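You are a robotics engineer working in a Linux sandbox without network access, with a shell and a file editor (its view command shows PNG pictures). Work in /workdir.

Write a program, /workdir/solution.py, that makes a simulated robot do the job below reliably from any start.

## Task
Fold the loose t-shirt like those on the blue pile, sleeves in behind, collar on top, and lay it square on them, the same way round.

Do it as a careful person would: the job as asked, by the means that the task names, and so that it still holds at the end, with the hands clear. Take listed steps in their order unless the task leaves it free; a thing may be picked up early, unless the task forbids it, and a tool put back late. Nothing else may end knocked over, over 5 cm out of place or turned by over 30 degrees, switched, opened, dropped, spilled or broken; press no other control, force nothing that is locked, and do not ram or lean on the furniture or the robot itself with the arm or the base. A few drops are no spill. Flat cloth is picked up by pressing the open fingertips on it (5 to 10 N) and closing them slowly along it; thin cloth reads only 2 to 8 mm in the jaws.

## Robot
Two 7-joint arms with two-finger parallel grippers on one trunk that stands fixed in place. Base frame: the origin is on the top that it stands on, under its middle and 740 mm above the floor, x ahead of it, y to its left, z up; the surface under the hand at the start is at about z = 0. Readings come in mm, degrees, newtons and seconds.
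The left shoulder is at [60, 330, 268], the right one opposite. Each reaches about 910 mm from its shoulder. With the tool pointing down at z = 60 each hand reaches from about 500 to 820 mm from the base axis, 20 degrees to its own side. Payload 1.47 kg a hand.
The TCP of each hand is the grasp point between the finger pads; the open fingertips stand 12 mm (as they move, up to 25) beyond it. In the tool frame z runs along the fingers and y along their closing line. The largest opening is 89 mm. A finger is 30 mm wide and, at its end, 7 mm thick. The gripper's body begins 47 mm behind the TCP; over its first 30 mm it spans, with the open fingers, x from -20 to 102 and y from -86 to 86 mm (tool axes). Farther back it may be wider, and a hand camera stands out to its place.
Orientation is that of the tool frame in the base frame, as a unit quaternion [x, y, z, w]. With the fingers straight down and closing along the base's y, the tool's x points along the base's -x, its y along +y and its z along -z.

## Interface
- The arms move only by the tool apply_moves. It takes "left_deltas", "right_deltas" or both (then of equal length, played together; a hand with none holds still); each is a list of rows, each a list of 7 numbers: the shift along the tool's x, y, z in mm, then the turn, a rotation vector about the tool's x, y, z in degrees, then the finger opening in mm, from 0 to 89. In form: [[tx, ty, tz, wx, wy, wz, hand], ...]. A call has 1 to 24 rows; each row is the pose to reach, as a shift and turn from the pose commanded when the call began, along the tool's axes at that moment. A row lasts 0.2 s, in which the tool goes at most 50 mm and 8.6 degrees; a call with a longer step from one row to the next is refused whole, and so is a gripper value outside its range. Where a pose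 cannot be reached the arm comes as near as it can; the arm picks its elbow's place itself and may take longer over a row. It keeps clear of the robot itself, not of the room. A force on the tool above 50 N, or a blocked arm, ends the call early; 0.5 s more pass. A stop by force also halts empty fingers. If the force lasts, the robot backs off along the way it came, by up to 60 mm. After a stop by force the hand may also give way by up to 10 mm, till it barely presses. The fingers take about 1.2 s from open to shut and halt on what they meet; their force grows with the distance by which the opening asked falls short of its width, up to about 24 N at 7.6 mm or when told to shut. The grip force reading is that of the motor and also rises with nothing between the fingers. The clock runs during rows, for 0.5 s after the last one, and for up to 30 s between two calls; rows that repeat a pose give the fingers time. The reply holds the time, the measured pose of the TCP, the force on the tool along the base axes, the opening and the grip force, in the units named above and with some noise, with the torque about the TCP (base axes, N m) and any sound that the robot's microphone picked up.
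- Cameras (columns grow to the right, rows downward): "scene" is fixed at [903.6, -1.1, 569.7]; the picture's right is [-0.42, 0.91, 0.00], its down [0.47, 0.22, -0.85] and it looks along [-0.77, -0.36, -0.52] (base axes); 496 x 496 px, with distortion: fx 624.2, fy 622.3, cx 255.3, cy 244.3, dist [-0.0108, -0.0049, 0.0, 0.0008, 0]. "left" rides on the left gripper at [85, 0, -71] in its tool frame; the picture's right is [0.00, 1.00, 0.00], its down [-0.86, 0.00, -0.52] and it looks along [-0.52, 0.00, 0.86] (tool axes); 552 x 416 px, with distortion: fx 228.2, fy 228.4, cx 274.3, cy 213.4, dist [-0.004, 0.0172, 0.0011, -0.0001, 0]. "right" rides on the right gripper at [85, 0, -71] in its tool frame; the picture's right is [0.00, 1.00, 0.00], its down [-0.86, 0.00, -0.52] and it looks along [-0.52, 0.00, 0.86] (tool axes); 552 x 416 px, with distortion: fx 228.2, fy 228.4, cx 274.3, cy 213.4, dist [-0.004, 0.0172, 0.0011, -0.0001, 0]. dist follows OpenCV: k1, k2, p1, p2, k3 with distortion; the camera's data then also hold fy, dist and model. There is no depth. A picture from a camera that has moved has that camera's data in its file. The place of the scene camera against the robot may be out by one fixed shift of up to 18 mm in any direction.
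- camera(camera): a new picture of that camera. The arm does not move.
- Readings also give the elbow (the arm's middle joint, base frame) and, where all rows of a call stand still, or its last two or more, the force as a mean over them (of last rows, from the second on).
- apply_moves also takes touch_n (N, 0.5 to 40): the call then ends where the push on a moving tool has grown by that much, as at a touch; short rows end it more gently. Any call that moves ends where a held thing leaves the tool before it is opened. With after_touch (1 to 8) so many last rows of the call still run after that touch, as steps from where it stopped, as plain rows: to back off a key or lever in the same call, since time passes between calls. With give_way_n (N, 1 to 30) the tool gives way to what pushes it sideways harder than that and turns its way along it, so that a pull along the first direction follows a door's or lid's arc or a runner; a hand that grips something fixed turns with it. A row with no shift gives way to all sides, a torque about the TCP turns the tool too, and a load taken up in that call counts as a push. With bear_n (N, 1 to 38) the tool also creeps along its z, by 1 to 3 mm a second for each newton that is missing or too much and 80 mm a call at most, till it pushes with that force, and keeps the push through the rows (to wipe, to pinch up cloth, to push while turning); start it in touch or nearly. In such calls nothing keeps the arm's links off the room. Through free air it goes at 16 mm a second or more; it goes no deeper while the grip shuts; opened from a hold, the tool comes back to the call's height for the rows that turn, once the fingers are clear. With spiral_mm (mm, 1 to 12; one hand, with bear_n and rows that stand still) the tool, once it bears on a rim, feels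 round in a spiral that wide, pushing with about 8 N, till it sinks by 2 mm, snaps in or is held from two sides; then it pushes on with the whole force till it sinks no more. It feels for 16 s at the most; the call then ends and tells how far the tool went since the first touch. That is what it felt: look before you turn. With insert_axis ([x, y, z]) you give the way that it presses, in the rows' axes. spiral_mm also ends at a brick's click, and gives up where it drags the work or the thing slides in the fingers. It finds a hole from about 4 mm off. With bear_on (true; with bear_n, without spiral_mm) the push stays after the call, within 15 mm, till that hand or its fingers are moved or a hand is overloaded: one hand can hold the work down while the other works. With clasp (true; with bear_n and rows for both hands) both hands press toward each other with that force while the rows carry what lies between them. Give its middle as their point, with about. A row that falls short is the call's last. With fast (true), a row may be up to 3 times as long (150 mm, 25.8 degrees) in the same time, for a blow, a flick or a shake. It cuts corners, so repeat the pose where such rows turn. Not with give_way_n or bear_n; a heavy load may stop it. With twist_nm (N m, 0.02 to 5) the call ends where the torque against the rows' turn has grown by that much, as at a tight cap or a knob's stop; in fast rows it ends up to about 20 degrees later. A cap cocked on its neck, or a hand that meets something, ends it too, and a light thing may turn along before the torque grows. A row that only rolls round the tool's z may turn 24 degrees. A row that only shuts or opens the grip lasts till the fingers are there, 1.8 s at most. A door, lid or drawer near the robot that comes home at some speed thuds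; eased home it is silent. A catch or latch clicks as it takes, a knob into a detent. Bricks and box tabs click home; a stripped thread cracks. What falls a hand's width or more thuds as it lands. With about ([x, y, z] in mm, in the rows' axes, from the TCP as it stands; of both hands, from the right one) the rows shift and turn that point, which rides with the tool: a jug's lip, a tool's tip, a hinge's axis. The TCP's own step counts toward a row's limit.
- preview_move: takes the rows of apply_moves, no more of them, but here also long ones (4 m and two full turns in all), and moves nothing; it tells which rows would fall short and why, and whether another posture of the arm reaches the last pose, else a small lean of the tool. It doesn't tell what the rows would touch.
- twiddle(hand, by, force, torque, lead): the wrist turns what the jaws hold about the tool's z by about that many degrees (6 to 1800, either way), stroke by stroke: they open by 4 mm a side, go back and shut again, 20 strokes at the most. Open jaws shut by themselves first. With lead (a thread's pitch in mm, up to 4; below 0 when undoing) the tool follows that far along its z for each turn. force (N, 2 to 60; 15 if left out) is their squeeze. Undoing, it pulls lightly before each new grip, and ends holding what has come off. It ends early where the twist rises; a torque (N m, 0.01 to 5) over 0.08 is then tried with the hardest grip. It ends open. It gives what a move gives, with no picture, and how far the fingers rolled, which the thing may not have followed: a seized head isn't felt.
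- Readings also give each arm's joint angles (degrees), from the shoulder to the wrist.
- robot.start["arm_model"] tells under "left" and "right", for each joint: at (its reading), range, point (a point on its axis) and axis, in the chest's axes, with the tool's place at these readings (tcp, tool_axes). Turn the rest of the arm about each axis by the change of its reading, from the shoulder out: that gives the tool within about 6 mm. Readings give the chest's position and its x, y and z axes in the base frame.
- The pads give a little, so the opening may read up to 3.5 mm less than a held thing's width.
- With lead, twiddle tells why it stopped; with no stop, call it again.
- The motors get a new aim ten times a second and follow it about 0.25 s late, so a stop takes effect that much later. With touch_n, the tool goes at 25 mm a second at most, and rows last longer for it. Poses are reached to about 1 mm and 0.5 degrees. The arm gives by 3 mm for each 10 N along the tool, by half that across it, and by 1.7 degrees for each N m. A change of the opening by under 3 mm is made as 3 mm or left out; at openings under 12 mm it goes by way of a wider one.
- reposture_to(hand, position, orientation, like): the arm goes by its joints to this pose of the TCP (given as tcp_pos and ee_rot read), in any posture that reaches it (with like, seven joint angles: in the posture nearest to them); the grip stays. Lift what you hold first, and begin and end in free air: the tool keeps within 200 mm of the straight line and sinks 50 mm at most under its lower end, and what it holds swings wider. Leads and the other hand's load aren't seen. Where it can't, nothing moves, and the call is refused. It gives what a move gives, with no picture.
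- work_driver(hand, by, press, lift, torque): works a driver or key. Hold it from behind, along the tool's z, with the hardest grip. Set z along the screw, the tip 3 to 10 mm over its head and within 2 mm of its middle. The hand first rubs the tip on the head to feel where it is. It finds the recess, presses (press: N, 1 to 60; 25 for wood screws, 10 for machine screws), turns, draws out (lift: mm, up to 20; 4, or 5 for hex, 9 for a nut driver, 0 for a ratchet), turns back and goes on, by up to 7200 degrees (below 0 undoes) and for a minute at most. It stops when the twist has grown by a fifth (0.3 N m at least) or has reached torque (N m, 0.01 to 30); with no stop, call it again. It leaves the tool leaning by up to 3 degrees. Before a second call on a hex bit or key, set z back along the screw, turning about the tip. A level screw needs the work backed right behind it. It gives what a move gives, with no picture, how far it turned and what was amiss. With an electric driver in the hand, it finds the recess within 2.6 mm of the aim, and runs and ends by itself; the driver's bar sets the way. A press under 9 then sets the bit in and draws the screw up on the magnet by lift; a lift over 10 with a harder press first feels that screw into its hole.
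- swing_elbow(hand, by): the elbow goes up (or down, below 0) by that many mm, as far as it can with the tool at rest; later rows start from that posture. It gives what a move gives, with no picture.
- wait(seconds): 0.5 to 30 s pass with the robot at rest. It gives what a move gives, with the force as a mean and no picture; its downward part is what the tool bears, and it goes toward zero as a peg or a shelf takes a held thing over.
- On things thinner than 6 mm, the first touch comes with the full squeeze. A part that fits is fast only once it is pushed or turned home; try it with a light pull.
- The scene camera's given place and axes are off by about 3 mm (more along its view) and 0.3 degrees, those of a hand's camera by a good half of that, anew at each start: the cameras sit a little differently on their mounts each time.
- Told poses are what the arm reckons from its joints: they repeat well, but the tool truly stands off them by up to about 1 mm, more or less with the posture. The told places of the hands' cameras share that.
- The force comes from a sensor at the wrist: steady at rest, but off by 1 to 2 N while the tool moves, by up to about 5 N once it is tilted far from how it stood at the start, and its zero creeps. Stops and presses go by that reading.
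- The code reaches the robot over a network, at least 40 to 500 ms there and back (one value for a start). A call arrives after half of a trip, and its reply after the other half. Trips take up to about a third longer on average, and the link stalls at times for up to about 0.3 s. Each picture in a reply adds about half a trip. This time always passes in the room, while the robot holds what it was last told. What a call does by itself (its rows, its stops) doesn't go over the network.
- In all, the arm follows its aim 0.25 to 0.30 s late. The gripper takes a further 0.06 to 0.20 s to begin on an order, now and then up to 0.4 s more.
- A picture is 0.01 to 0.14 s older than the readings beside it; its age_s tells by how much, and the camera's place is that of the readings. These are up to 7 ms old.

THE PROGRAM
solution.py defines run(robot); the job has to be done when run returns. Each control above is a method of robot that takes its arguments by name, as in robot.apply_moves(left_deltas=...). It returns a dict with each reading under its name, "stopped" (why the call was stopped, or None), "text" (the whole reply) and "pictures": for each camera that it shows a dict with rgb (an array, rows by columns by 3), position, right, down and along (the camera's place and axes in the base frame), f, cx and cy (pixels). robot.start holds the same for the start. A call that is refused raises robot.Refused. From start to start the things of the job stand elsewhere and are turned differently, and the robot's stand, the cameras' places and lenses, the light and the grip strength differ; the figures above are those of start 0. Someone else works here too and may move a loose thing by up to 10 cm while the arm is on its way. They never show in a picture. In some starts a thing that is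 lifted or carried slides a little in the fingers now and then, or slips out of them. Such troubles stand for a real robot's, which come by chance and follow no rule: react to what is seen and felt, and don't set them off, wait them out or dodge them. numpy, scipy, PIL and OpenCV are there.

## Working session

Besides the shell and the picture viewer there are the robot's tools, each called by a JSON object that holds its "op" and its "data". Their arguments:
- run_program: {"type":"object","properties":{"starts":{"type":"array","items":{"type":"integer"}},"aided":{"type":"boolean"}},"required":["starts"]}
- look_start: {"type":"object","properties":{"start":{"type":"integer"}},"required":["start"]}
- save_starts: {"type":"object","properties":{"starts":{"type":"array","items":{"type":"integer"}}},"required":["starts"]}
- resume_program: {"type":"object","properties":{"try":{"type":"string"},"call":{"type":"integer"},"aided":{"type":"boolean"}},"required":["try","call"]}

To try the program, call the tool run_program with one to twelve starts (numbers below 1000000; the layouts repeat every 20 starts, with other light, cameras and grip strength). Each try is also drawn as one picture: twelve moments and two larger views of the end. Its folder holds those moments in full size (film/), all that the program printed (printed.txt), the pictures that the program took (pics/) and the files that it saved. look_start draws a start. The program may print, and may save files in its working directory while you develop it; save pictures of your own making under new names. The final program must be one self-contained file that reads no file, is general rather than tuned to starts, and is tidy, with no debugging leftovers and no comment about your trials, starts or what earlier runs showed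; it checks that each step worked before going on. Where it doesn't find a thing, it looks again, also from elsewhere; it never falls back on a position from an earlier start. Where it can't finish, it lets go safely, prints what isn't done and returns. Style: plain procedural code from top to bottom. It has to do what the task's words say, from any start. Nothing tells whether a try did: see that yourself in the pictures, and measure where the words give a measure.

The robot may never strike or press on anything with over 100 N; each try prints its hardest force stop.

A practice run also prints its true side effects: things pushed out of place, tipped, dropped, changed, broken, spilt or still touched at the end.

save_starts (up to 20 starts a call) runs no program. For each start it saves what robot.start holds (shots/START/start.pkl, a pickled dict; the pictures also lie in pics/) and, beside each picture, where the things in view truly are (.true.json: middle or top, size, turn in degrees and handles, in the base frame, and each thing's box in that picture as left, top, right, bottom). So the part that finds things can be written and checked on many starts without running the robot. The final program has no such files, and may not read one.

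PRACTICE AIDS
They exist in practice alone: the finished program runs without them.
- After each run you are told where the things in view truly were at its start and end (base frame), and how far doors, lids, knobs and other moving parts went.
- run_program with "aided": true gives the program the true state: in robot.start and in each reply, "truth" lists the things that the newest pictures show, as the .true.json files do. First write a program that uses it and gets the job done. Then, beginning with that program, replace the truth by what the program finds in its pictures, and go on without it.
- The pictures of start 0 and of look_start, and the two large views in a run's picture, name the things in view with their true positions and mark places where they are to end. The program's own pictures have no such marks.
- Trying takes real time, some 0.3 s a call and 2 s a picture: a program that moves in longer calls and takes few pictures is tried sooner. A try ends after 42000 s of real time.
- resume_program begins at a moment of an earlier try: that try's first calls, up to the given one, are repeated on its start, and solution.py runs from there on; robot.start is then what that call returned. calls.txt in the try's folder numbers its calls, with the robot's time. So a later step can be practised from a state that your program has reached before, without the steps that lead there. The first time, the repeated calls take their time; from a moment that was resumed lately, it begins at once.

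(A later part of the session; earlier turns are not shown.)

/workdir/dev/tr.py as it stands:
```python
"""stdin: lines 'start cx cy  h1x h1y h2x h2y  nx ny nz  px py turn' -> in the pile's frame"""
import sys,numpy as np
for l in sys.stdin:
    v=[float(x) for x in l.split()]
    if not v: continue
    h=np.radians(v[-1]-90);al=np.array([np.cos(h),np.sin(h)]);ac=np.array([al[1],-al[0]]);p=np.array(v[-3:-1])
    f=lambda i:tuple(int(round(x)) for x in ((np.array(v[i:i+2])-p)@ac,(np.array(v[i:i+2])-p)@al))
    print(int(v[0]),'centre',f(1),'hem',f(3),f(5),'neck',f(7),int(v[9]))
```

View /workdir/dev/v.png

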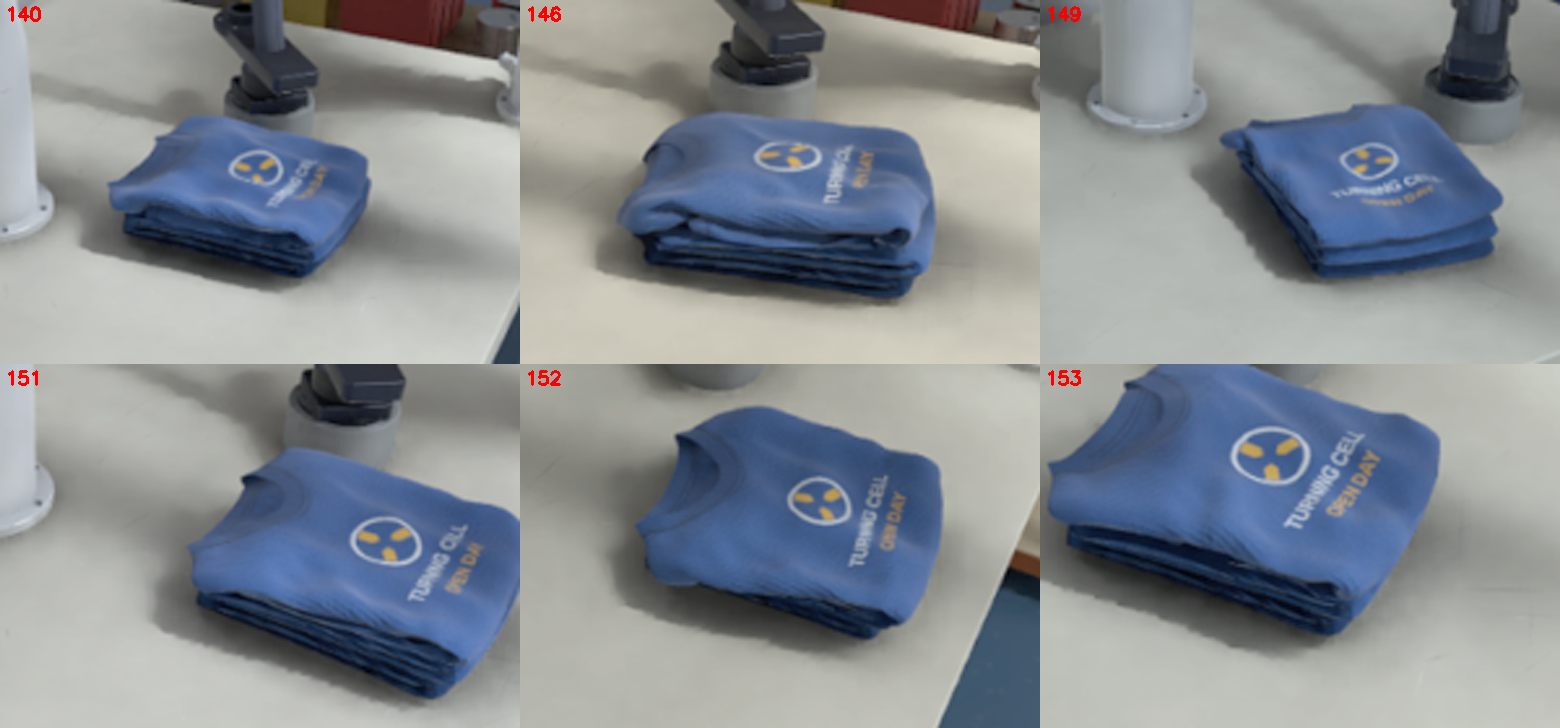

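{"op": "run_program", "data": {"starts": [155,156,143,148,154,157], "aided": false}}

```text
start 155: the program ran to its end; ended at 293 s after 142 calls; force stops 0; side effects: none; picture: runs/057_start155/film.png
truly, at the start (base frame, mm): blue t-shirt middle [492.0, -380.0, 2.0], its own corners (two of the hem, then the upper outer ends) [[487.0, -665.0, 2.0], [220.0, -466.0, 2.0], [357.0, -137.0, 3.0], [763.0, -438.0, 3.0]], the middle of its top edge [612.0, -217.0, 2.0], 100% lying open; folded blue t-shirt middle [196.0, -85.0, 31.0], turned 134.0 degrees; folded blue t-shirt middle [182.0, -86.0, 10.0], turned 131.0 degrees
truly, at the end (base frame, mm): blue t-shirt middle [201.0, -79.0, 54.0], its own corners (two of the hem, then the upper outer ends) [[178.0, -156.0, 48.0], [120.0, -99.0, 50.0], [183.0, -147.0, 56.0], [143.0, -89.0, 66.0]], the middle of its top edge [115.0, -161.0, 43.0], 29% lying open; folded blue t-shirt middle [198.0, -84.0, 31.0], turned 134.0 degrees; folded blue t-shirt middle [183.0, -86.0, 10.0], turned 132.0 degrees
Done: the shirt lies folded on the pile, at most 10 mm over its edges.

start 156: the program ran to its end; ended at 308 s after 143 calls; force stops 0; side effects: none; picture: runs/057_start156/film.png
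truly, at the start (base frame, mm): blue t-shirt middle [474.0, -410.0, 2.0], its own corners (two of the hem, then the upper outer ends) [[516.0, -692.0, 2.0], [220.0, -540.0, 2.0], [302.0, -192.0, 3.0], [751.0, -424.0, 3.0]], the middle of its top edge [567.0, -230.0, 2.0], 100% lying open; folded blue t-shirt middle [221.0, -50.0, 31.0], turned 147.0 degrees; folded blue t-shirt middle [212.0, -60.0, 10.0], turned 144.0 degrees
truly, at the end (base frame, mm): blue t-shirt middle [231.0, -47.0, 54.0], its own corners (two of the hem, then the upper outer ends) [[209.0, -125.0, 51.0], [141.0, -104.0, 48.0], [238.0, -112.0, 54.0], [171.0, -61.0, 65.0]], the middle of its top edge [165.0, -142.0, 43.0], 28% lying open; folded blue t-shirt middle [221.0, -50.0, 31.0], turned 147.0 degrees; folded blue t-shirt middle [212.0, -60.0, 10.0], turned 144.0 degrees
Done: the shirt lies folded on the pile, at most 11 mm over its edges.

start 143: the program ran to its end; ended at 303 s after 156 calls; force stops 0; side effects: none; picture: runs/057_start143/film.png
truly, at the start (base frame, mm): blue t-shirt middle [444.0, -403.0, 2.0], its own corners (two of the hem, then the upper outer ends) [[441.0, -688.0, 2.0], [173.0, -491.0, 2.0], [309.0, -161.0, 3.0], [716.0, -460.0, 3.0]], the middle of its top edge [565.0, -240.0, 2.0], 100% lying open; folded blue t-shirt middle [159.0, -115.0, 31.0], turned 116.0 degrees; folded blue t-shirt middle [149.0, -114.0, 10.0], turned 113.0 degrees
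truly, at the end (base frame, mm): blue t-shirt middle [176.0, -113.0, 54.0], its own corners (two of the hem, then the upper outer ends) [[119.0, -185.0, 48.0], [73.0, -116.0, 46.0], [133.0, -167.0, 63.0], [122.0, -97.0, 61.0]], the middle of its top edge [73.0, -163.0, 43.0], 28% lying open; folded blue t-shirt middle [160.0, -115.0, 31.0], turned 116.0 degrees; folded blue t-shirt middle [150.0, -113.0, 10.0], turned 113.0 degrees
Looking again: the right hand holds no cloth
Looking again: the right hand holds no cloth
Done: the shirt lies folded on the pile, at most 7 mm over its edges.

start 148: the program ran to its end; ended at 321 s after 150 calls; force stops 0; side effects: none; picture: runs/057_start148/film.png
truly, at the start (base frame, mm): blue t-shirt middle [436.0, -429.0, 2.0], its own corners (two of the hem, then the upper outer ends) [[396.0, -712.0, 2.0], [155.0, -482.0, 2.0], [333.0, -172.0, 3.0], [697.0, -521.0, 3.0]], the middle of its top edge [576.0, -283.0, 2.0], 100% lying open; folded blue t-shirt middle [202.0, -85.0, 31.0], turned 150.0 degrees; folded blue t-shirt middle [194.0, -95.0, 10.0], turned 147.0 degrees
truly, at the end (base frame, mm): blue t-shirt middle [208.0, -76.0, 53.0], its own corners (two of the hem, then the upper outer ends) [[200.0, -167.0, 50.0], [133.0, -144.0, 49.0], [226.0, -147.0, 59.0], [143.0, -90.0, 60.0]], the middle of its top edge [151.0, -179.0, 43.0], 28% lying open; folded blue t-shirt middle [202.0, -85.0, 31.0], turned 150.0 degrees; folded blue t-shirt middle [194.0, -95.0, 10.0], turned 147.0 degrees
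Done: the shirt lies folded on the pile, at most 6 mm over its edges.

start 154: the program ran to its end; ended at 386 s after 159 calls; force stops 0; side effects: none; picture: runs/057_start154/film.png
truly, at the start (base frame, mm): blue t-shirt middle [490.0, -413.0, 2.0], its own corners (two of the hem, then the upper outer ends) [[410.0, -687.0, 2.0], [205.0, -424.0, 2.0], [426.0, -144.0, 3.0], [736.0, -542.0, 3.0]], the middle of its top edge [650.0, -289.0, 2.0], 100% lying open; folded blue t-shirt middle [224.0, -58.0, 31.0], turned 122.0 degrees; folded blue t-shirt middle [210.0, -55.0, 10.0], turned 119.0 degrees
truly, at the end (base frame, mm): blue t-shirt middle [232.0, -52.0, 53.0], its own corners (two of the hem, then the upper outer ends) [[189.0, -137.0, 47.0], [151.0, -80.0, 55.0], [200.0, -103.0, 52.0], [173.0, -37.0, 55.0]], the middle of its top edge [134.0, -111.0, 43.0], 29% lying open; folded blue t-shirt middle [224.0, -58.0, 31.0], turned 122.0 degrees; folded blue t-shirt middle [210.0, -55.0, 10.0], turned 119.0 degrees
Looking again: the right hand holds no cloth
Done: the shirt lies folded on the pile, at most 11 mm over its edges.

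start 157: the program ran to its end; ended at 309 s after 150 calls; force stops 0; side effects: none; picture: runs/057_start157/film.png
truly, at the start (base frame, mm): blue t-shirt middle [459.0, -399.0, 2.0], its own corners (two of the hem, then the upper outer ends) [[399.0, -678.0, 2.0], [175.0, -432.0, 2.0], [374.0, -135.0, 3.0], [713.0, -508.0, 3.0]], the middle of its top edge [609.0, -262.0, 2.0], 100% lying open; folded blue t-shirt middle [232.0, -38.0, 31.0], turned 126.0 degrees; folded blue t-shirt middle [215.0, -33.0, 10.0], turned 124.0 degrees
truly, at the end (base frame, mm): blue t-shirt middle [249.0, -34.0, 53.0], its own corners (two of the hem, then the upper outer ends) [[201.0, -120.0, 47.0], [152.0, -55.0, 55.0], [234.0, -98.0, 53.0], [186.0, -24.0, 62.0]], the middle of its top edge [155.0, -103.0, 43.0], 28% lying open; folded blue t-shirt middle [234.0, -36.0, 31.0], turned 126.0 degrees; folded blue t-shirt middle [217.0, -32.0, 10.0], turned 123.0 degrees
Done: the shirt lies folded on the pile, at most 9 mm over its edges.
```

```bash
cd /workdir && python3 dev/tr.py <<'E'
155 201 -79 178 -156 120 -99 115 -161 43 198 -84 134
156 231 -47 209 -125 141 -104 165 -142 43 221 -50 147
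143 176 -113 119 -185 73 -116 73 -163 43 160 -115 116
148 208 -76 200 -167 133 -144 151 -179 43 202 -85 150
154 232 -52 189 -137 151 -80 134 -111 43 224 -58 122
157 249 -34 201 -120 152 -55 155 -103 43 234 -36 126
E
python3 dev/w.py 057_155:pR-1 057_156:pR-1 057_143:pR-1 057_148:pR-1 057_154:pR-1 057_157:pR-1 cols=3 2>&1 | tail -3
```

```text
155 centre (-2, 6) hem (38, -64) (-43, -67) neck (-2, -113) 43
156 centre (7, 8) hem (31, -69) (-38, -89) neck (3, -108) 43
143 centre (5, 15) hem (45, -68) (-37, -79) neck (5, -99) 43
148 centre (1, 11) hem (39, -72) (-30, -86) neck (3, -107) 43
154 centre (-1, 10) hem (48, -72) (-20, -74) neck (-3, -104) 43
157 centre (7, 13) hem (49, -76) (-33, -78) neck (8, -103) 43
```

View /workdir/dev/v.png

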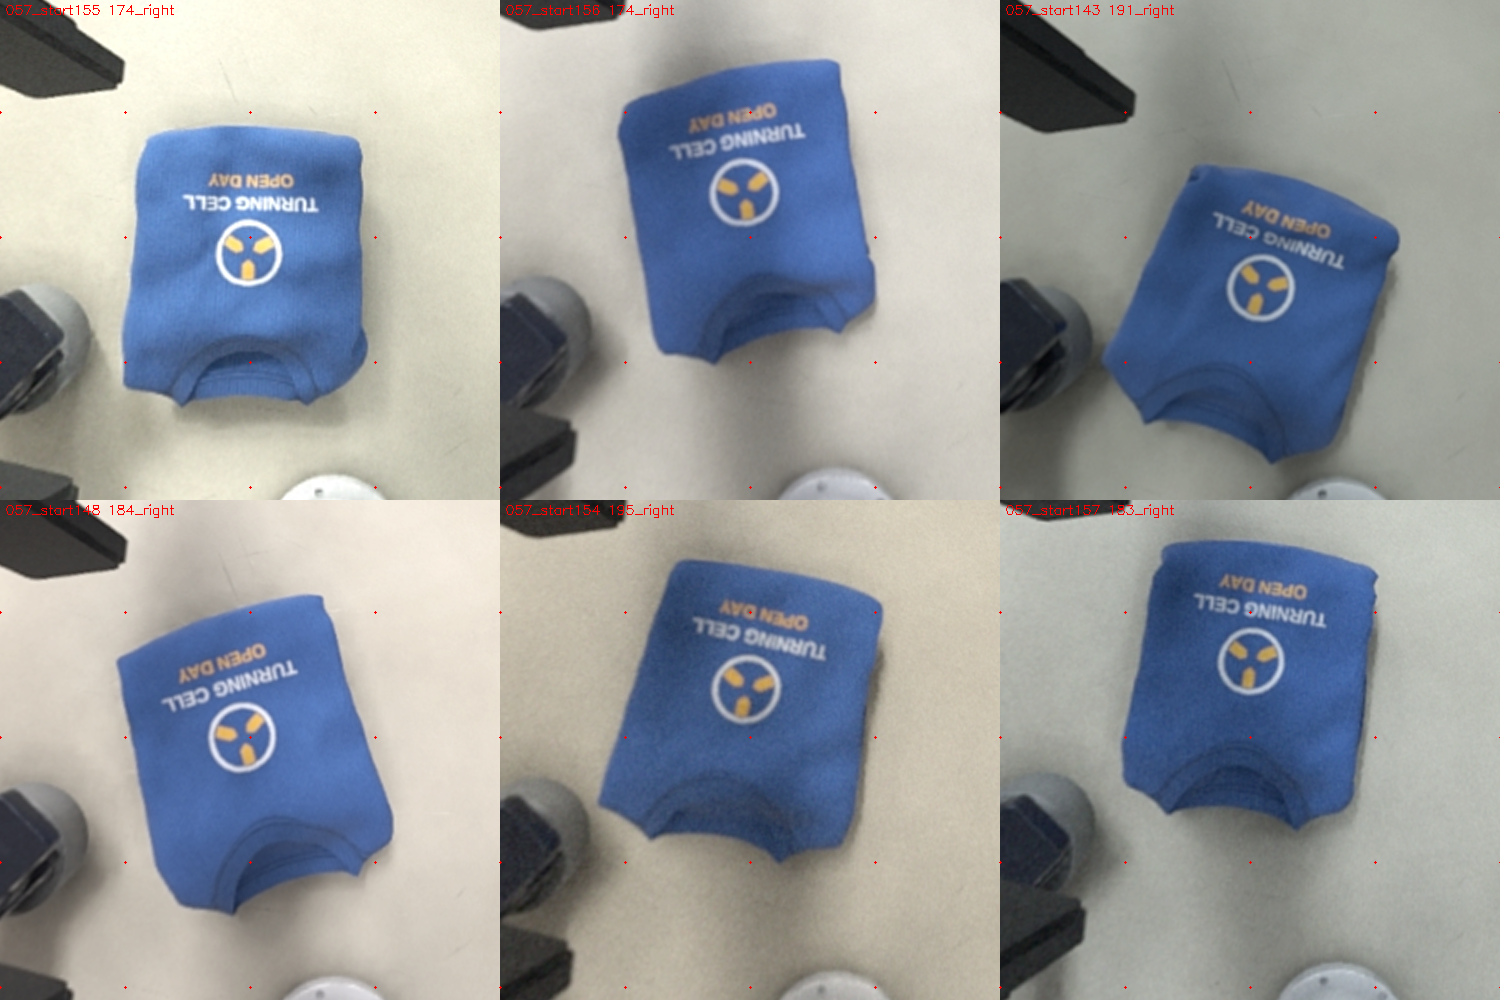

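```bash
cd /workdir && for r in 056_start149 056_start152 057_start143 057_start154; do echo == $r; cat runs/$r/printed.txt; awk '{printf "%s:%s:%s ", $1,$2,substr($4,1,3)}' runs/$r/calls.txt | fold -w 200; echo; done; ls runs/057_start143/pics | head -80 | tr '\n' ' '; cat runs/057_start143/pics/$(ls runs/057_start143/pics | grep json | sed -n 12p) | head -c 900
```

```text
== 056_start149
Looking again: the right hand holds no cloth
Done: the shirt lies folded on the pile, at most 11 mm over its edges.
1:2.8:rep 2:7.4:rep 3:7.6:cam 4:12.3:rep 5:12.4:cam 6:14.2:rep 7:14.3:cam 8:15.9:rep 9:16.0:cam 10:20.6:rep 11:20.7:cam 12:25.0:app 13:25.2:cam 14:27.2:app 15:28.5:app 16:35.4:app 17:38.3:app 18:41.6:
app 19:43.4:app 20:45.0:rep 21:45.1:cam 22:48.4:app 23:48.5:cam 24:49.7:app 25:51.2:app 26:53.5:app 27:56.8:app 28:58.1:app 29:60.5:rep 30:60.6:cam 31:64.9:app 32:65.0:cam 33:66.3:app 34:67.7:app 35:7
4.4:app 36:77.5:app 37:80.8:app 38:82.1:app 39:84.2:rep 40:84.3:cam 41:87.3:app 42:87.5:cam 43:88.8:app 44:90.3:app 45:97.2:app 46:100.4:app 47:104.1:app 48:105.4:app 49:107.0:rep 50:107.1:cam 51:110.
4:app 52:111.9:app 53:113.7:app 54:114.9:app 55:116.2:app 56:118.6:rep 57:118.7:cam 58:122.1:app 59:122.3:cam 60:124.2:app 61:125.7:app 62:128.0:app 63:131.8:app 64:135.3:app 65:136.6:app 66:138.7:rep
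 67:138.8:cam 68:142.8:app 69:145.1:app 70:147.4:app 71:149.7:app 72:152.8:app 73:154.9:app 74:157.4:app 75:159.7:app 76:162.0:app 77:164.3:app 78:165.9:app 79:168.2:app 80:170.8:rep 81:170.9:cam 82:1
75.3:app 83:176.9:app 84:180.6:app 85:181.9:app 86:183.9:app 87:185.5:rep 88:185.6:cam 89:188.6:rep 90:190.6:app 91:190.8:cam 92:191.9:app 93:193.4:app 94:200.2:app 95:204.1:app 96:206.2:app 97:206.4:
cam 98:208.3:app 99:209.8:app 100:216.7:app 101:222.3:app 102:225.8:app 103:227.2:app 104:229.1:rep 105:231.0:app 106:233.6:rep 107:233.8:cam 108:237.9:app 109:240.0:app 110:242.1:app 111:244.0:app 11
2:246.0:app 113:247.9:app 114:249.8:app 115:251.9:app 116:254.2:app 117:256.3:app 118:258.4:app 119:260.1:app 120:261.4:app 121:264.2:rep 122:264.3:cam 123:267.4:rep 124:269.5:app 125:269.6:cam 126:27
0.8:app 127:272.5:app 128:275.0:app 129:278.9:app 130:280.3:app 131:280.5:cam 132:281.7:app 133:283.4:app 134:285.9:app 135:290.2:app 136:290.4:cam 137:293.9:app 138:294.1:cam 139:297.6:app 140:302.7:
app 141:305.6:app 142:308.1:rep 143:310.3:app 144:313.0:app 145:315.9:app 146:318.0:app 147:320.9:app 148:323.8:app 149:325.9:app 150:328.8:app 151:331.0:app 152:332.7:app 153:334.5:app 154:336.2:rep 
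155:338.5:rep 156:338.8:cam 157:340.2:rep 158:340.3:cam 
== 056_start152
Looking again: the right hand holds no cloth
Done: the shirt lies folded on the pile, at most 14 mm over its edges.
1:2.8:rep 2:7.3:rep 3:7.5:cam 4:12.3:rep 5:12.5:cam 6:14.6:rep 7:14.8:cam 8:16.4:rep 9:16.6:cam 10:21.3:rep 11:21.5:cam 12:25.7:app 13:25.9:cam 14:27.9:app 15:29.2:app 16:36.1:app 17:39.2:app 18:42.5:
app 19:43.8:app 20:45.3:rep 21:45.5:cam 22:48.9:app 23:49.1:cam 24:50.4:app 25:51.8:app 26:54.1:app 27:57.1:app 28:58.4:app 29:59.9:rep 30:60.1:cam 31:63.6:app 32:63.8:cam 33:65.0:app 34:66.5:app 35:6
8.8:app 36:71.2:app 37:74.5:app 38:76.6:app 39:78.8:rep 40:79.0:cam 41:82.2:app 42:82.4:cam 43:83.6:app 44:85.1:app 45:92.0:app 46:96.0:app 47:100.5:app 48:101.8:app 49:103.3:rep 50:103.5:cam 51:106.9
:app 52:108.5:app 53:110.2:app 54:111.3:app 55:112.7:app 56:114.3:rep 57:114.5:cam 58:118.0:app 59:118.2:cam 60:119.5:app 61:121.0:app 62:123.3:app 63:127.2:app 64:130.8:app 65:132.1:app 66:134.1:rep 
67:134.3:cam 68:138.5:app 69:140.8:app 70:143.1:app 71:145.5:app 72:147.8:app 73:149.9:app 74:152.4:app 75:154.7:app 76:157.1:app 77:159.6:app 78:161.3:app 79:162.9:app 80:165.5:rep 81:165.8:cam 82:16
9.6:app 83:171.2:app 84:175.3:app 85:176.4:app 86:177.7:app 87:179.4:rep 88:179.6:cam 89:183.2:rep 90:184.7:app 91:184.9:cam 92:186.1:app 93:187.6:app 94:189.9:app 95:194.2:app 96:195.7:app 97:195.9:c
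am 98:197.9:app 99:199.4:app 100:201.7:app 101:207.4:app 102:210.9:app 103:212.7:app 104:214.4:rep 105:215.7:app 106:218.4:rep 107:218.6:cam 108:223.5:app 109:226.2:app 110:229.0:app 111:231.0:app 112
:232.9:app 113:234.8:app 114:236.7:app 115:239.5:app 116:241.7:app 117:244.6:app 118:246.8:app 119:248.7:app 120:250.0:app 121:252.9:rep 122:253.1:cam 123:256.3:rep 124:258.0:app 125:258.1:cam 126:259
.4:app 127:261.1:app 128:263.6:app 129:266.9:app 130:268.9:app 131:269.1:cam 132:271.1:app 133:272.8:app 134:275.8:app 135:279.4:app 136:279.5:cam 137:283.7:app 138:283.9:cam 139:288.1:app 140:294.1:a
pp 141:297.0:app 142:299.0:rep 143:300.5:app 144:302.8:app 145:305.0:app 146:307.9:app 147:310.0:app 148:312.9:app 149:315.0:app 150:317.2:app 151:320.1:app 152:322.2:app 153:323.9:app 154:325.7:app 1
55:328.2:rep 156:331.4:rep 157:331.6:cam 158:334.0:rep 159:334.2:cam 
== 057_start143
Looking again: the right hand holds no cloth
Looking again: the right hand holds no cloth
Done: the shirt lies folded on the pile, at most 7 mm over its edges.
1:2.7:rep 2:7.2:rep 3:7.3:cam 4:11.8:rep 5:11.8:cam 6:13.2:rep 7:13.3:cam 8:14.8:rep 9:14.8:cam 10:19.3:rep 11:19.4:cam 12:23.1:app 13:23.2:cam 14:25.0:app 15:26.2:app 16:28.8:app 17:31.6:app 18:34.7:
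app 19:35.9:app 20:37.5:rep 21:37.6:cam 22:40.9:app 23:40.9:cam 24:41.9:app 25:43.2:app 26:45.4:app 27:48.4:app 28:49.9:app 29:52.0:rep 30:52.1:cam 31:55.5:app 32:55.5:cam 33:57.3:app 34:58.7:app 35:6
0.9:app 36:63.0:app 37:65.0:app 38:66.5:app 39:68.8:rep 40:68.8:cam 41:72.1:app 42:72.1:cam 43:73.1:app 44:74.4:app 45:81.2:app 46:84.3:app 47:87.9:app 48:89.0:app 49:90.3:rep 50:90.4:cam 51:93.5:app 
52:94.9:app 53:96.5:app 54:97.5:app 55:98.8:app 56:100.4:rep 57:100.4:cam 58:103.6:app 59:103.6:cam 60:104.7:app 61:105.9:app 62:108.1:app 63:111.8:app 64:115.2:app 65:117.0:app 66:119.4:rep 67:119.5:
cam 68:123.7:app 69:125.9:app 70:128.8:app 71:131.0:app 72:134.0:app 73:136.0:app 74:138.3:app 75:140.5:app 76:142.7:app 77:144.9:app 78:146.5:app 79:148.6:app 80:150.8:rep 81:150.8:cam 82:155.0:app 8
3:156.5:app 84:159.9:app 85:161.0:app 86:162.4:app 87:163.8:rep 88:163.9:cam 89:166.6:rep 90:168.0:app 91:168.0:cam 92:169.0:app 93:170.3:app 94:177.1:app 95:180.5:app 96:181.8:app 97:181.8:cam 98:182
.8:app 99:184.3:app 100:191.1:app 101:196.6:app 102:200.1:app 103:202.0:app 104:204.5:rep 105:205.8:app 106:208.4:rep 107:208.5:cam 108:212.4:app 109:214.4:app 110:216.4:app 111:218.2:app 112:219.9:ap
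p 113:221.7:app 114:223.5:app 115:225.6:app 116:227.6:app 117:229.6:app 118:231.6:app 119:233.1:app 120:235.1:app 121:237.8:rep 122:237.8:cam 123:240.9:rep 124:242.6:app 125:242.7:cam 126:244.5:app 12
7:246.1:app 128:248.4:app 129:252.2:app 130:253.5:app 131:253.6:cam 132:254.6:app 133:256.3:app 134:258.7:app 135:262.9:app 136:262.9:cam 137:265.4:app 138:265.4:cam 139:268.7:app 140:273.7:app 141:27
6.5:app 142:278.9:rep 143:281.0:app 144:282.6:app 145:285.1:app 146:287.6:app 147:289.6:app 148:291.5:app 149:293.6:app 150:295.2:app 151:296.6:app 152:298.8:rep 153:301.3:rep 154:301.3:cam 155:302.7:
rep 156:302.8:cam 
== 057_start154
Looking again: the right hand holds no cloth
Done: the shirt lies folded on the pile, at most 11 mm over its edges.
1:2.9:rep 2:7.8:rep 3:8.3:cam 4:13.4:rep 5:13.9:cam 6:16.0:rep 7:16.4:cam 8:18.5:rep 9:19.1:cam 10:24.2:rep 11:24.6:cam 12:28.5:app 13:29.0:cam 14:30.6:app 15:32.6:app 16:35.8:app 17:39.2:app 18:43.0:
app 19:44.7:app 20:46.6:rep 21:47.1:cam 22:51.8:app 23:52.2:cam 24:54.6:app 25:56.3:app 26:63.4:app 27:66.9:app 28:68.5:app 29:71.2:rep 30:71.7:cam 31:76.4:app 32:76.9:cam 33:78.7:app 34:80.4:app 35:8
7.5:app 36:90.1:app 37:94.5:app 38:96.1:app 39:98.7:rep 40:99.1:cam 41:102.7:app 42:103.2:cam 43:104.9:app 44:106.8:app 45:109.4:app 46:112.9:app 47:117.0:app 48:118.8:app 49:120.5:rep 50:121.1:cam 51
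:124.9:app 52:126.7:app 53:128.5:app 54:130.0:app 55:131.6:app 56:133.5:rep 57:133.9:cam 58:137.8:app 59:138.4:cam 60:140.0:app 61:141.7:app 62:148.8:app 63:151.4:app 64:155.2:app 65:156.9:app 66:159.
1:rep 67:159.6:cam 68:164.3:app 69:167.1:app 70:169.7:app 71:173.1:app 72:176.4:app 73:178.9:app 74:182.6:app 75:186.2:app 76:188.7:app 77:191.3:app 78:193.3:app 79:195.9:app 80:198.8:rep 81:199.2:cam
 82:203.2:app 83:205.2:app 84:209.4:app 85:211.7:app 86:213.3:app 87:216.1:rep 88:216.6:cam 89:219.8:rep 90:221.9:app 91:222.4:cam 92:224.8:app 93:226.5:app 94:229.5:app 95:233.3:app 96:235.7:app 97:2
36.2:cam 98:238.6:app 99:240.3:app 100:243.2:app 101:249.3:app 102:253.1:app 103:255.0:app 104:257.1:rep 105:258.9:app 106:261.9:rep 107:262.4:cam 108:267.0:app 109:269.3:app 110:271.7:app 111:274.4:a
pp 112:277.3:app 113:279.5:app 114:281.8:app 115:284.2:app 116:286.7:app 117:289.1:app 118:291.4:app 119:293.5:app 120:295.3:app 121:298.4:rep 122:298.8:cam 123:302.4:rep 124:304.6:app 125:305.1:cam 1
26:306.8:app 127:308.8:app 128:311.7:app 129:315.9:app 130:318.6:app 131:319.0:cam 132:320.6:app 133:322.7:app 134:325.7:app 135:329.6:app 136:330.1:cam 137:333.4:app 138:333.8:cam 139:337.8:app 140:3
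43.3:app 141:346.4:app 142:348.8:rep 143:350.7:app 144:352.9:app 145:355.3:app 146:357.7:app 147:360.1:app 148:362.6:app 149:365.0:app 150:367.4:app 151:370.0:app 152:372.4:app 153:374.4:app 154:376.6
:app 155:379.2:rep 156:382.1:rep 157:382.6:cam 158:384.8:rep 159:385.2:cam 
000_left.json 000_left.png 000_right.json 000_right.png 000_scene.json 000_scene.png 004_right.json 004_right.png 006_right.json 006_right.png 009_right.json 009_right.png 011_right.json 011_right.png 014_right.json 014_right.png 016_right.json 016_right.png 027_right.json 027_right.png 029_right.json 029_right.png 038_right.json 038_right.png 041_right.json 041_right.png 051_right.json 051_right.png 054_right.json 054_right.png 064_right.json 064_right.png 073_right.json 073_right.png 075_right.json 075_right.png 086_right.json 086_right.png 104_right.json 104_right.png 112_right.json 112_right.png 115_right.json 115_right.png 123_left.json 123_left.png 135_right.json 135_right.png 152_right.json 152_right.png 156_right.json 156_right.png 162_left.json 162_left.png 168_right.json 168_right.png 170_right.json 170_right.png 189_right.json 189_right.png 191_right.json 191_right.png {"position": [577.7, -302.8, 505.5], "right": [0.7054, -0.7088, 0.0038], "down": [-0.671, -0.6659, 0.3263], "along": [-0.2287, -0.2327, -0.9452], "f": 228.2, "cx": 274.3, "cy": 213.4, "fy": 228.4, "dist": [-0.004, 0.0172, 0.0011, -0.0001, 0], "model": "radial", "age_s": 0.033}
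```

{"op": "run_program", "data": {"starts": [141,142,144,145,147,150,158,159], "aided": false}}

```text
start 141: the program ran to its end; ended at 311 s after 150 calls; force stops 0; side effects: none; picture: runs/058_start141/film.png
truly, at the start (base frame, mm): blue t-shirt middle [471.0, -428.0, 2.0], its own corners (two of the hem, then the upper outer ends) [[373.0, -696.0, 2.0], [185.0, -421.0, 2.0], [423.0, -155.0, 3.0], [707.0, -571.0, 3.0]], the middle of its top edge [638.0, -313.0, 2.0], 100% lying open; folded blue t-shirt middle [211.0, -67.0, 31.0], turned 113.0 degrees; folded blue t-shirt middle [202.0, -66.0, 10.0], turned 110.0 degrees
truly, at the end (base frame, mm): blue t-shirt middle [219.0, -66.0, 52.0], its own corners (two of the hem, then the upper outer ends) [[157.0, -140.0, 48.0], [125.0, -62.0, 52.0], [168.0, -107.0, 54.0], [163.0, -38.0, 59.0]], the middle of its top edge [115.0, -112.0, 43.0], 28% lying open; folded blue t-shirt middle [212.0, -66.0, 31.0], turned 112.0 degrees; folded blue t-shirt middle [203.0, -65.0, 10.0], turned 110.0 degrees
Done: the shirt lies folded on the pile, at most 14 mm over its edges.

start 142: the program ran to its end; ended at 302 s after 143 calls; force stops 0; side effects: none; picture: runs/058_start142/film.png
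truly, at the start (base frame, mm): blue t-shirt middle [501.0, -374.0, 2.0], its own corners (two of the hem, then the upper outer ends) [[481.0, -659.0, 2.0], [225.0, -447.0, 2.0], [379.0, -125.0, 3.0], [768.0, -447.0, 3.0]], the middle of its top edge [630.0, -218.0, 2.0], 100% lying open; folded blue t-shirt middle [199.0, -75.0, 31.0], turned 157.0 degrees; folded blue t-shirt middle [188.0, -82.0, 10.0], turned 154.0 degrees
truly, at the end (base frame, mm): blue t-shirt middle [204.0, -73.0, 54.0], its own corners (two of the hem, then the upper outer ends) [[209.0, -160.0, 46.0], [157.0, -132.0, 52.0], [219.0, -139.0, 56.0], [146.0, -101.0, 64.0]], the middle of its top edge [158.0, -179.0, 43.0], 30% lying open; folded blue t-shirt middle [200.0, -73.0, 31.0], turned 157.0 degrees; folded blue t-shirt middle [189.0, -80.0, 10.0], turned 155.0 degrees
Done: the shirt lies folded on the pile, at most 16 mm over its edges.

start 144: the program ran to its end; ended at 319 s after 150 calls; force stops 0; side effects: none; picture: runs/058_start144/film.png
truly, at the start (base frame, mm): blue t-shirt middle [484.0, -372.0, 2.0], its own corners (two of the hem, then the upper outer ends) [[477.0, -657.0, 2.0], [211.0, -456.0, 2.0], [352.0, -128.0, 3.0], [754.0, -432.0, 3.0]], the middle of its top edge [606.0, -210.0, 2.0], 100% lying open; folded blue t-shirt middle [204.0, -79.0, 31.0], turned 145.0 degrees; folded blue t-shirt middle [195.0, -89.0, 10.0], turned 143.0 degrees
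truly, at the end (base frame, mm): blue t-shirt middle [203.0, -69.0, 53.0], its own corners (two of the hem, then the upper outer ends) [[194.0, -154.0, 48.0], [110.0, -121.0, 47.0], [191.0, -137.0, 52.0], [160.0, -88.0, 56.0]], the middle of its top edge [130.0, -159.0, 43.0], 29% lying open; folded blue t-shirt middle [205.0, -78.0, 31.0], turned 145.0 degrees; folded blue t-shirt middle [196.0, -88.0, 10.0], turned 143.0 degrees
Done: the shirt lies folded on the pile, at most 21 mm over its edges.

start 145: the program ran to its end; ended at 320 s after 150 calls; force stops 0; side effects: none; picture: runs/058_start145/film.png
truly, at the start (base frame, mm): blue t-shirt middle [449.0, -402.0, 2.0], its own corners (two of the hem, then the upper outer ends) [[387.0, -680.0, 2.0], [165.0, -432.0, 2.0], [366.0, -137.0, 3.0], [703.0, -513.0, 3.0]], the middle of its top edge [600.0, -266.0, 2.0], 100% lying open; folded blue t-shirt middle [208.0, -56.0, 31.0], turned 141.0 degrees; folded blue t-shirt middle [196.0, -63.0, 10.0], turned 138.0 degrees
truly, at the end (base frame, mm): blue t-shirt middle [216.0, -49.0, 52.0], its own corners (two of the hem, then the upper outer ends) [[198.0, -134.0, 48.0], [130.0, -77.0, 52.0], [201.0, -110.0, 52.0], [149.0, -71.0, 57.0]], the middle of its top edge [140.0, -147.0, 43.0], 29% lying open; folded blue t-shirt middle [208.0, -56.0, 31.0], turned 141.0 degrees; folded blue t-shirt middle [196.0, -63.0, 10.0], turned 138.0 degrees
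Done: the shirt lies folded on the pile, at most 10 mm over its edges.

start 147: the program ran to its end; ended at 312 s after 142 calls; force stops 0; side effects: none; picture: runs/058_start147/film.png
truly, at the start (base frame, mm): blue t-shirt middle [501.0, -401.0, 2.0], its own corners (two of the hem, then the upper outer ends) [[466.0, -684.0, 2.0], [221.0, -459.0, 2.0], [393.0, -146.0, 3.0], [764.0, -488.0, 3.0]], the middle of its top edge [638.0, -252.0, 2.0], 100% lying open; folded blue t-shirt middle [169.0, -75.0, 31.0], turned 143.0 degrees; folded blue t-shirt middle [159.0, -84.0, 10.0], turned 140.0 degrees
truly, at the end (base frame, mm): blue t-shirt middle [179.0, -72.0, 54.0], its own corners (two of the hem, then the upper outer ends) [[153.0, -140.0, 50.0], [103.0, -112.0, 46.0], [166.0, -145.0, 54.0], [111.0, -80.0, 64.0]], the middle of its top edge [104.0, -165.0, 43.0], 28% lying open; folded blue t-shirt middle [170.0, -73.0, 31.0], turned 143.0 degrees; folded blue t-shirt middle [159.0, -83.0, 10.0], turned 140.0 degrees
Done: the shirt lies folded on the pile, at most 8 mm over its edges.

start 150: the program ran to its end; ended at 279 s after 133 calls; force stops 0; side effects: none; picture: runs/058_start150/film.png
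truly, at the start (base frame, mm): blue t-shirt middle [480.0, -423.0, 2.0], its own corners (two of the hem, then the upper outer ends) [[486.0, -709.0, 2.0], [212.0, -520.0, 2.0], [338.0, -186.0, 3.0], [753.0, -472.0, 3.0]], the middle of its top edge [595.0, -256.0, 2.0], 100% lying open; folded blue t-shirt middle [226.0, -66.0, 31.0], turned 140.0 degrees; folded blue t-shirt middle [213.0, -73.0, 10.0], turned 138.0 degrees
truly, at the end (base frame, mm): blue t-shirt middle [225.0, -60.0, 53.0], its own corners (two of the hem, then the upper outer ends) [[219.0, -137.0, 55.0], [138.0, -115.0, 48.0], [227.0, -131.0, 58.0], [162.0, -82.0, 59.0]], the middle of its top edge [141.0, -148.0, 40.0], 29% lying open; folded blue t-shirt middle [226.0, -66.0, 31.0], turned 140.0 degrees; folded blue t-shirt middle [213.0, -73.0, 10.0], turned 138.0 degrees
Done: the shirt lies folded on the pile, at most 13 mm over its edges.

start 158: the program ran to its end; ended at 299 s after 150 calls; force stops 0; side effects: none; picture: runs/058_start158/film.png
truly, at the start (base frame, mm): blue t-shirt middle [478.0, -394.0, 2.0], its own corners (two of the hem, then the upper outer ends) [[441.0, -677.0, 2.0], [198.0, -449.0, 2.0], [373.0, -138.0, 3.0], [740.0, -483.0, 3.0]], the middle of its top edge [617.0, -247.0, 2.0], 100% lying open; folded blue t-shirt middle [203.0, -83.0, 31.0], turned 156.0 degrees; folded blue t-shirt middle [192.0, -90.0, 10.0], turned 153.0 degrees
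truly, at the end (base frame, mm): blue t-shirt middle [213.0, -77.0, 53.0], its own corners (two of the hem, then the upper outer ends) [[230.0, -176.0, 54.0], [140.0, -144.0, 45.0], [229.0, -152.0, 54.0], [163.0, -103.0, 57.0]], the middle of its top edge [178.0, -184.0, 43.0], 28% lying open; folded blue t-shirt middle [202.0, -82.0, 31.0], turned 157.0 degrees; folded blue t-shirt middle [191.0, -92.0, 10.0], turned 153.0 degrees
Done: the shirt lies folded on the pile, at most 23 mm over its edges.

start 159: the program ran to its end; ended at 360 s after 147 calls; force stops 0; side effects: none; picture: runs/058_start159/film.png
truly, at the start (base frame, mm): blue t-shirt middle [449.0, -438.0, 2.0], its own corners (two of the hem, then the upper outer ends) [[360.0, -710.0, 2.0], [163.0, -441.0, 2.0], [391.0, -167.0, 3.0], [690.0, -574.0, 3.0]], the middle of its top edge [612.0, -318.0, 2.0], 100% lying open; folded blue t-shirt middle [181.0, -130.0, 31.0], turned 130.0 degrees; folded blue t-shirt middle [164.0, -127.0, 10.0], turned 128.0 degrees
truly, at the end (base frame, mm): blue t-shirt middle [194.0, -125.0, 53.0], its own corners (two of the hem, then the upper outer ends) [[152.0, -202.0, 52.0], [89.0, -159.0, 52.0], [191.0, -185.0, 57.0], [133.0, -117.0, 56.0]], the middle of its top edge [111.0, -194.0, 43.0], 28% lying open; folded blue t-shirt middle [182.0, -129.0, 31.0], turned 131.0 degrees; folded blue t-shirt middle [166.0, -127.0, 10.0], turned 128.0 degrees
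Done: the shirt lies folded on the pile, at most 13 mm over its edges.
```

```bash
cd /workdir && python3 dev/tr.py <<'E'
141 219 -66 157 -140 125 -62 115 -112 43 212 -66 112
142 204 -73 209 -160 157 -132 158 -179 43 200 -73 157
144 203 -69 194 -154 110 -121 130 -159 43 205 -78 145
145 216 -49 198 -134 130 -77 140 -147 43 208 -56 141
147 179 -72 153 -140 103 -112 104 -165 43 170 -73 143
150 225 -60 219 -137 138 -115 141 -148 40 226 -66 140
158 213 -77 230 -176 140 -144 178 -184 43 202 -82 157
159 194 -125 152 -202 89 -159 111 -194 43 182 -129 131
E
python3 dev/w.py 058_141:pR-1 058_142:pR-1 058_144:pR-1 058_145:pR-1 058_147:pR-1 058_150:pR-1 058_158:pR-1 058_159:pR-1 cols=4 s=0.95 2>&1 | tail -3
```

```text
141 centre (3, 6) hem (48, -79) (-36, -79) neck (6, -107) 43
142 centre (4, 2) hem (42, -77) (-17, -71) neck (3, -114) 43
144 centre (-7, 6) hem (35, -69) (-53, -90) neck (-15, -109) 43
145 centre (2, 10) hem (41, -67) (-47, -65) neck (4, -114) 43
147 centre (7, 6) hem (27, -64) (-30, -71) neck (3, -113) 43
150 centre (-5, 4) hem (40, -59) (-36, -94) neck (-12, -117) 40
158 centre (8, 9) hem (63, -76) (-33, -81) neck (18, -103) 43
159 centre (5, 12) hem (35, -71) (-38, -90) neck (2, -96) 43
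```

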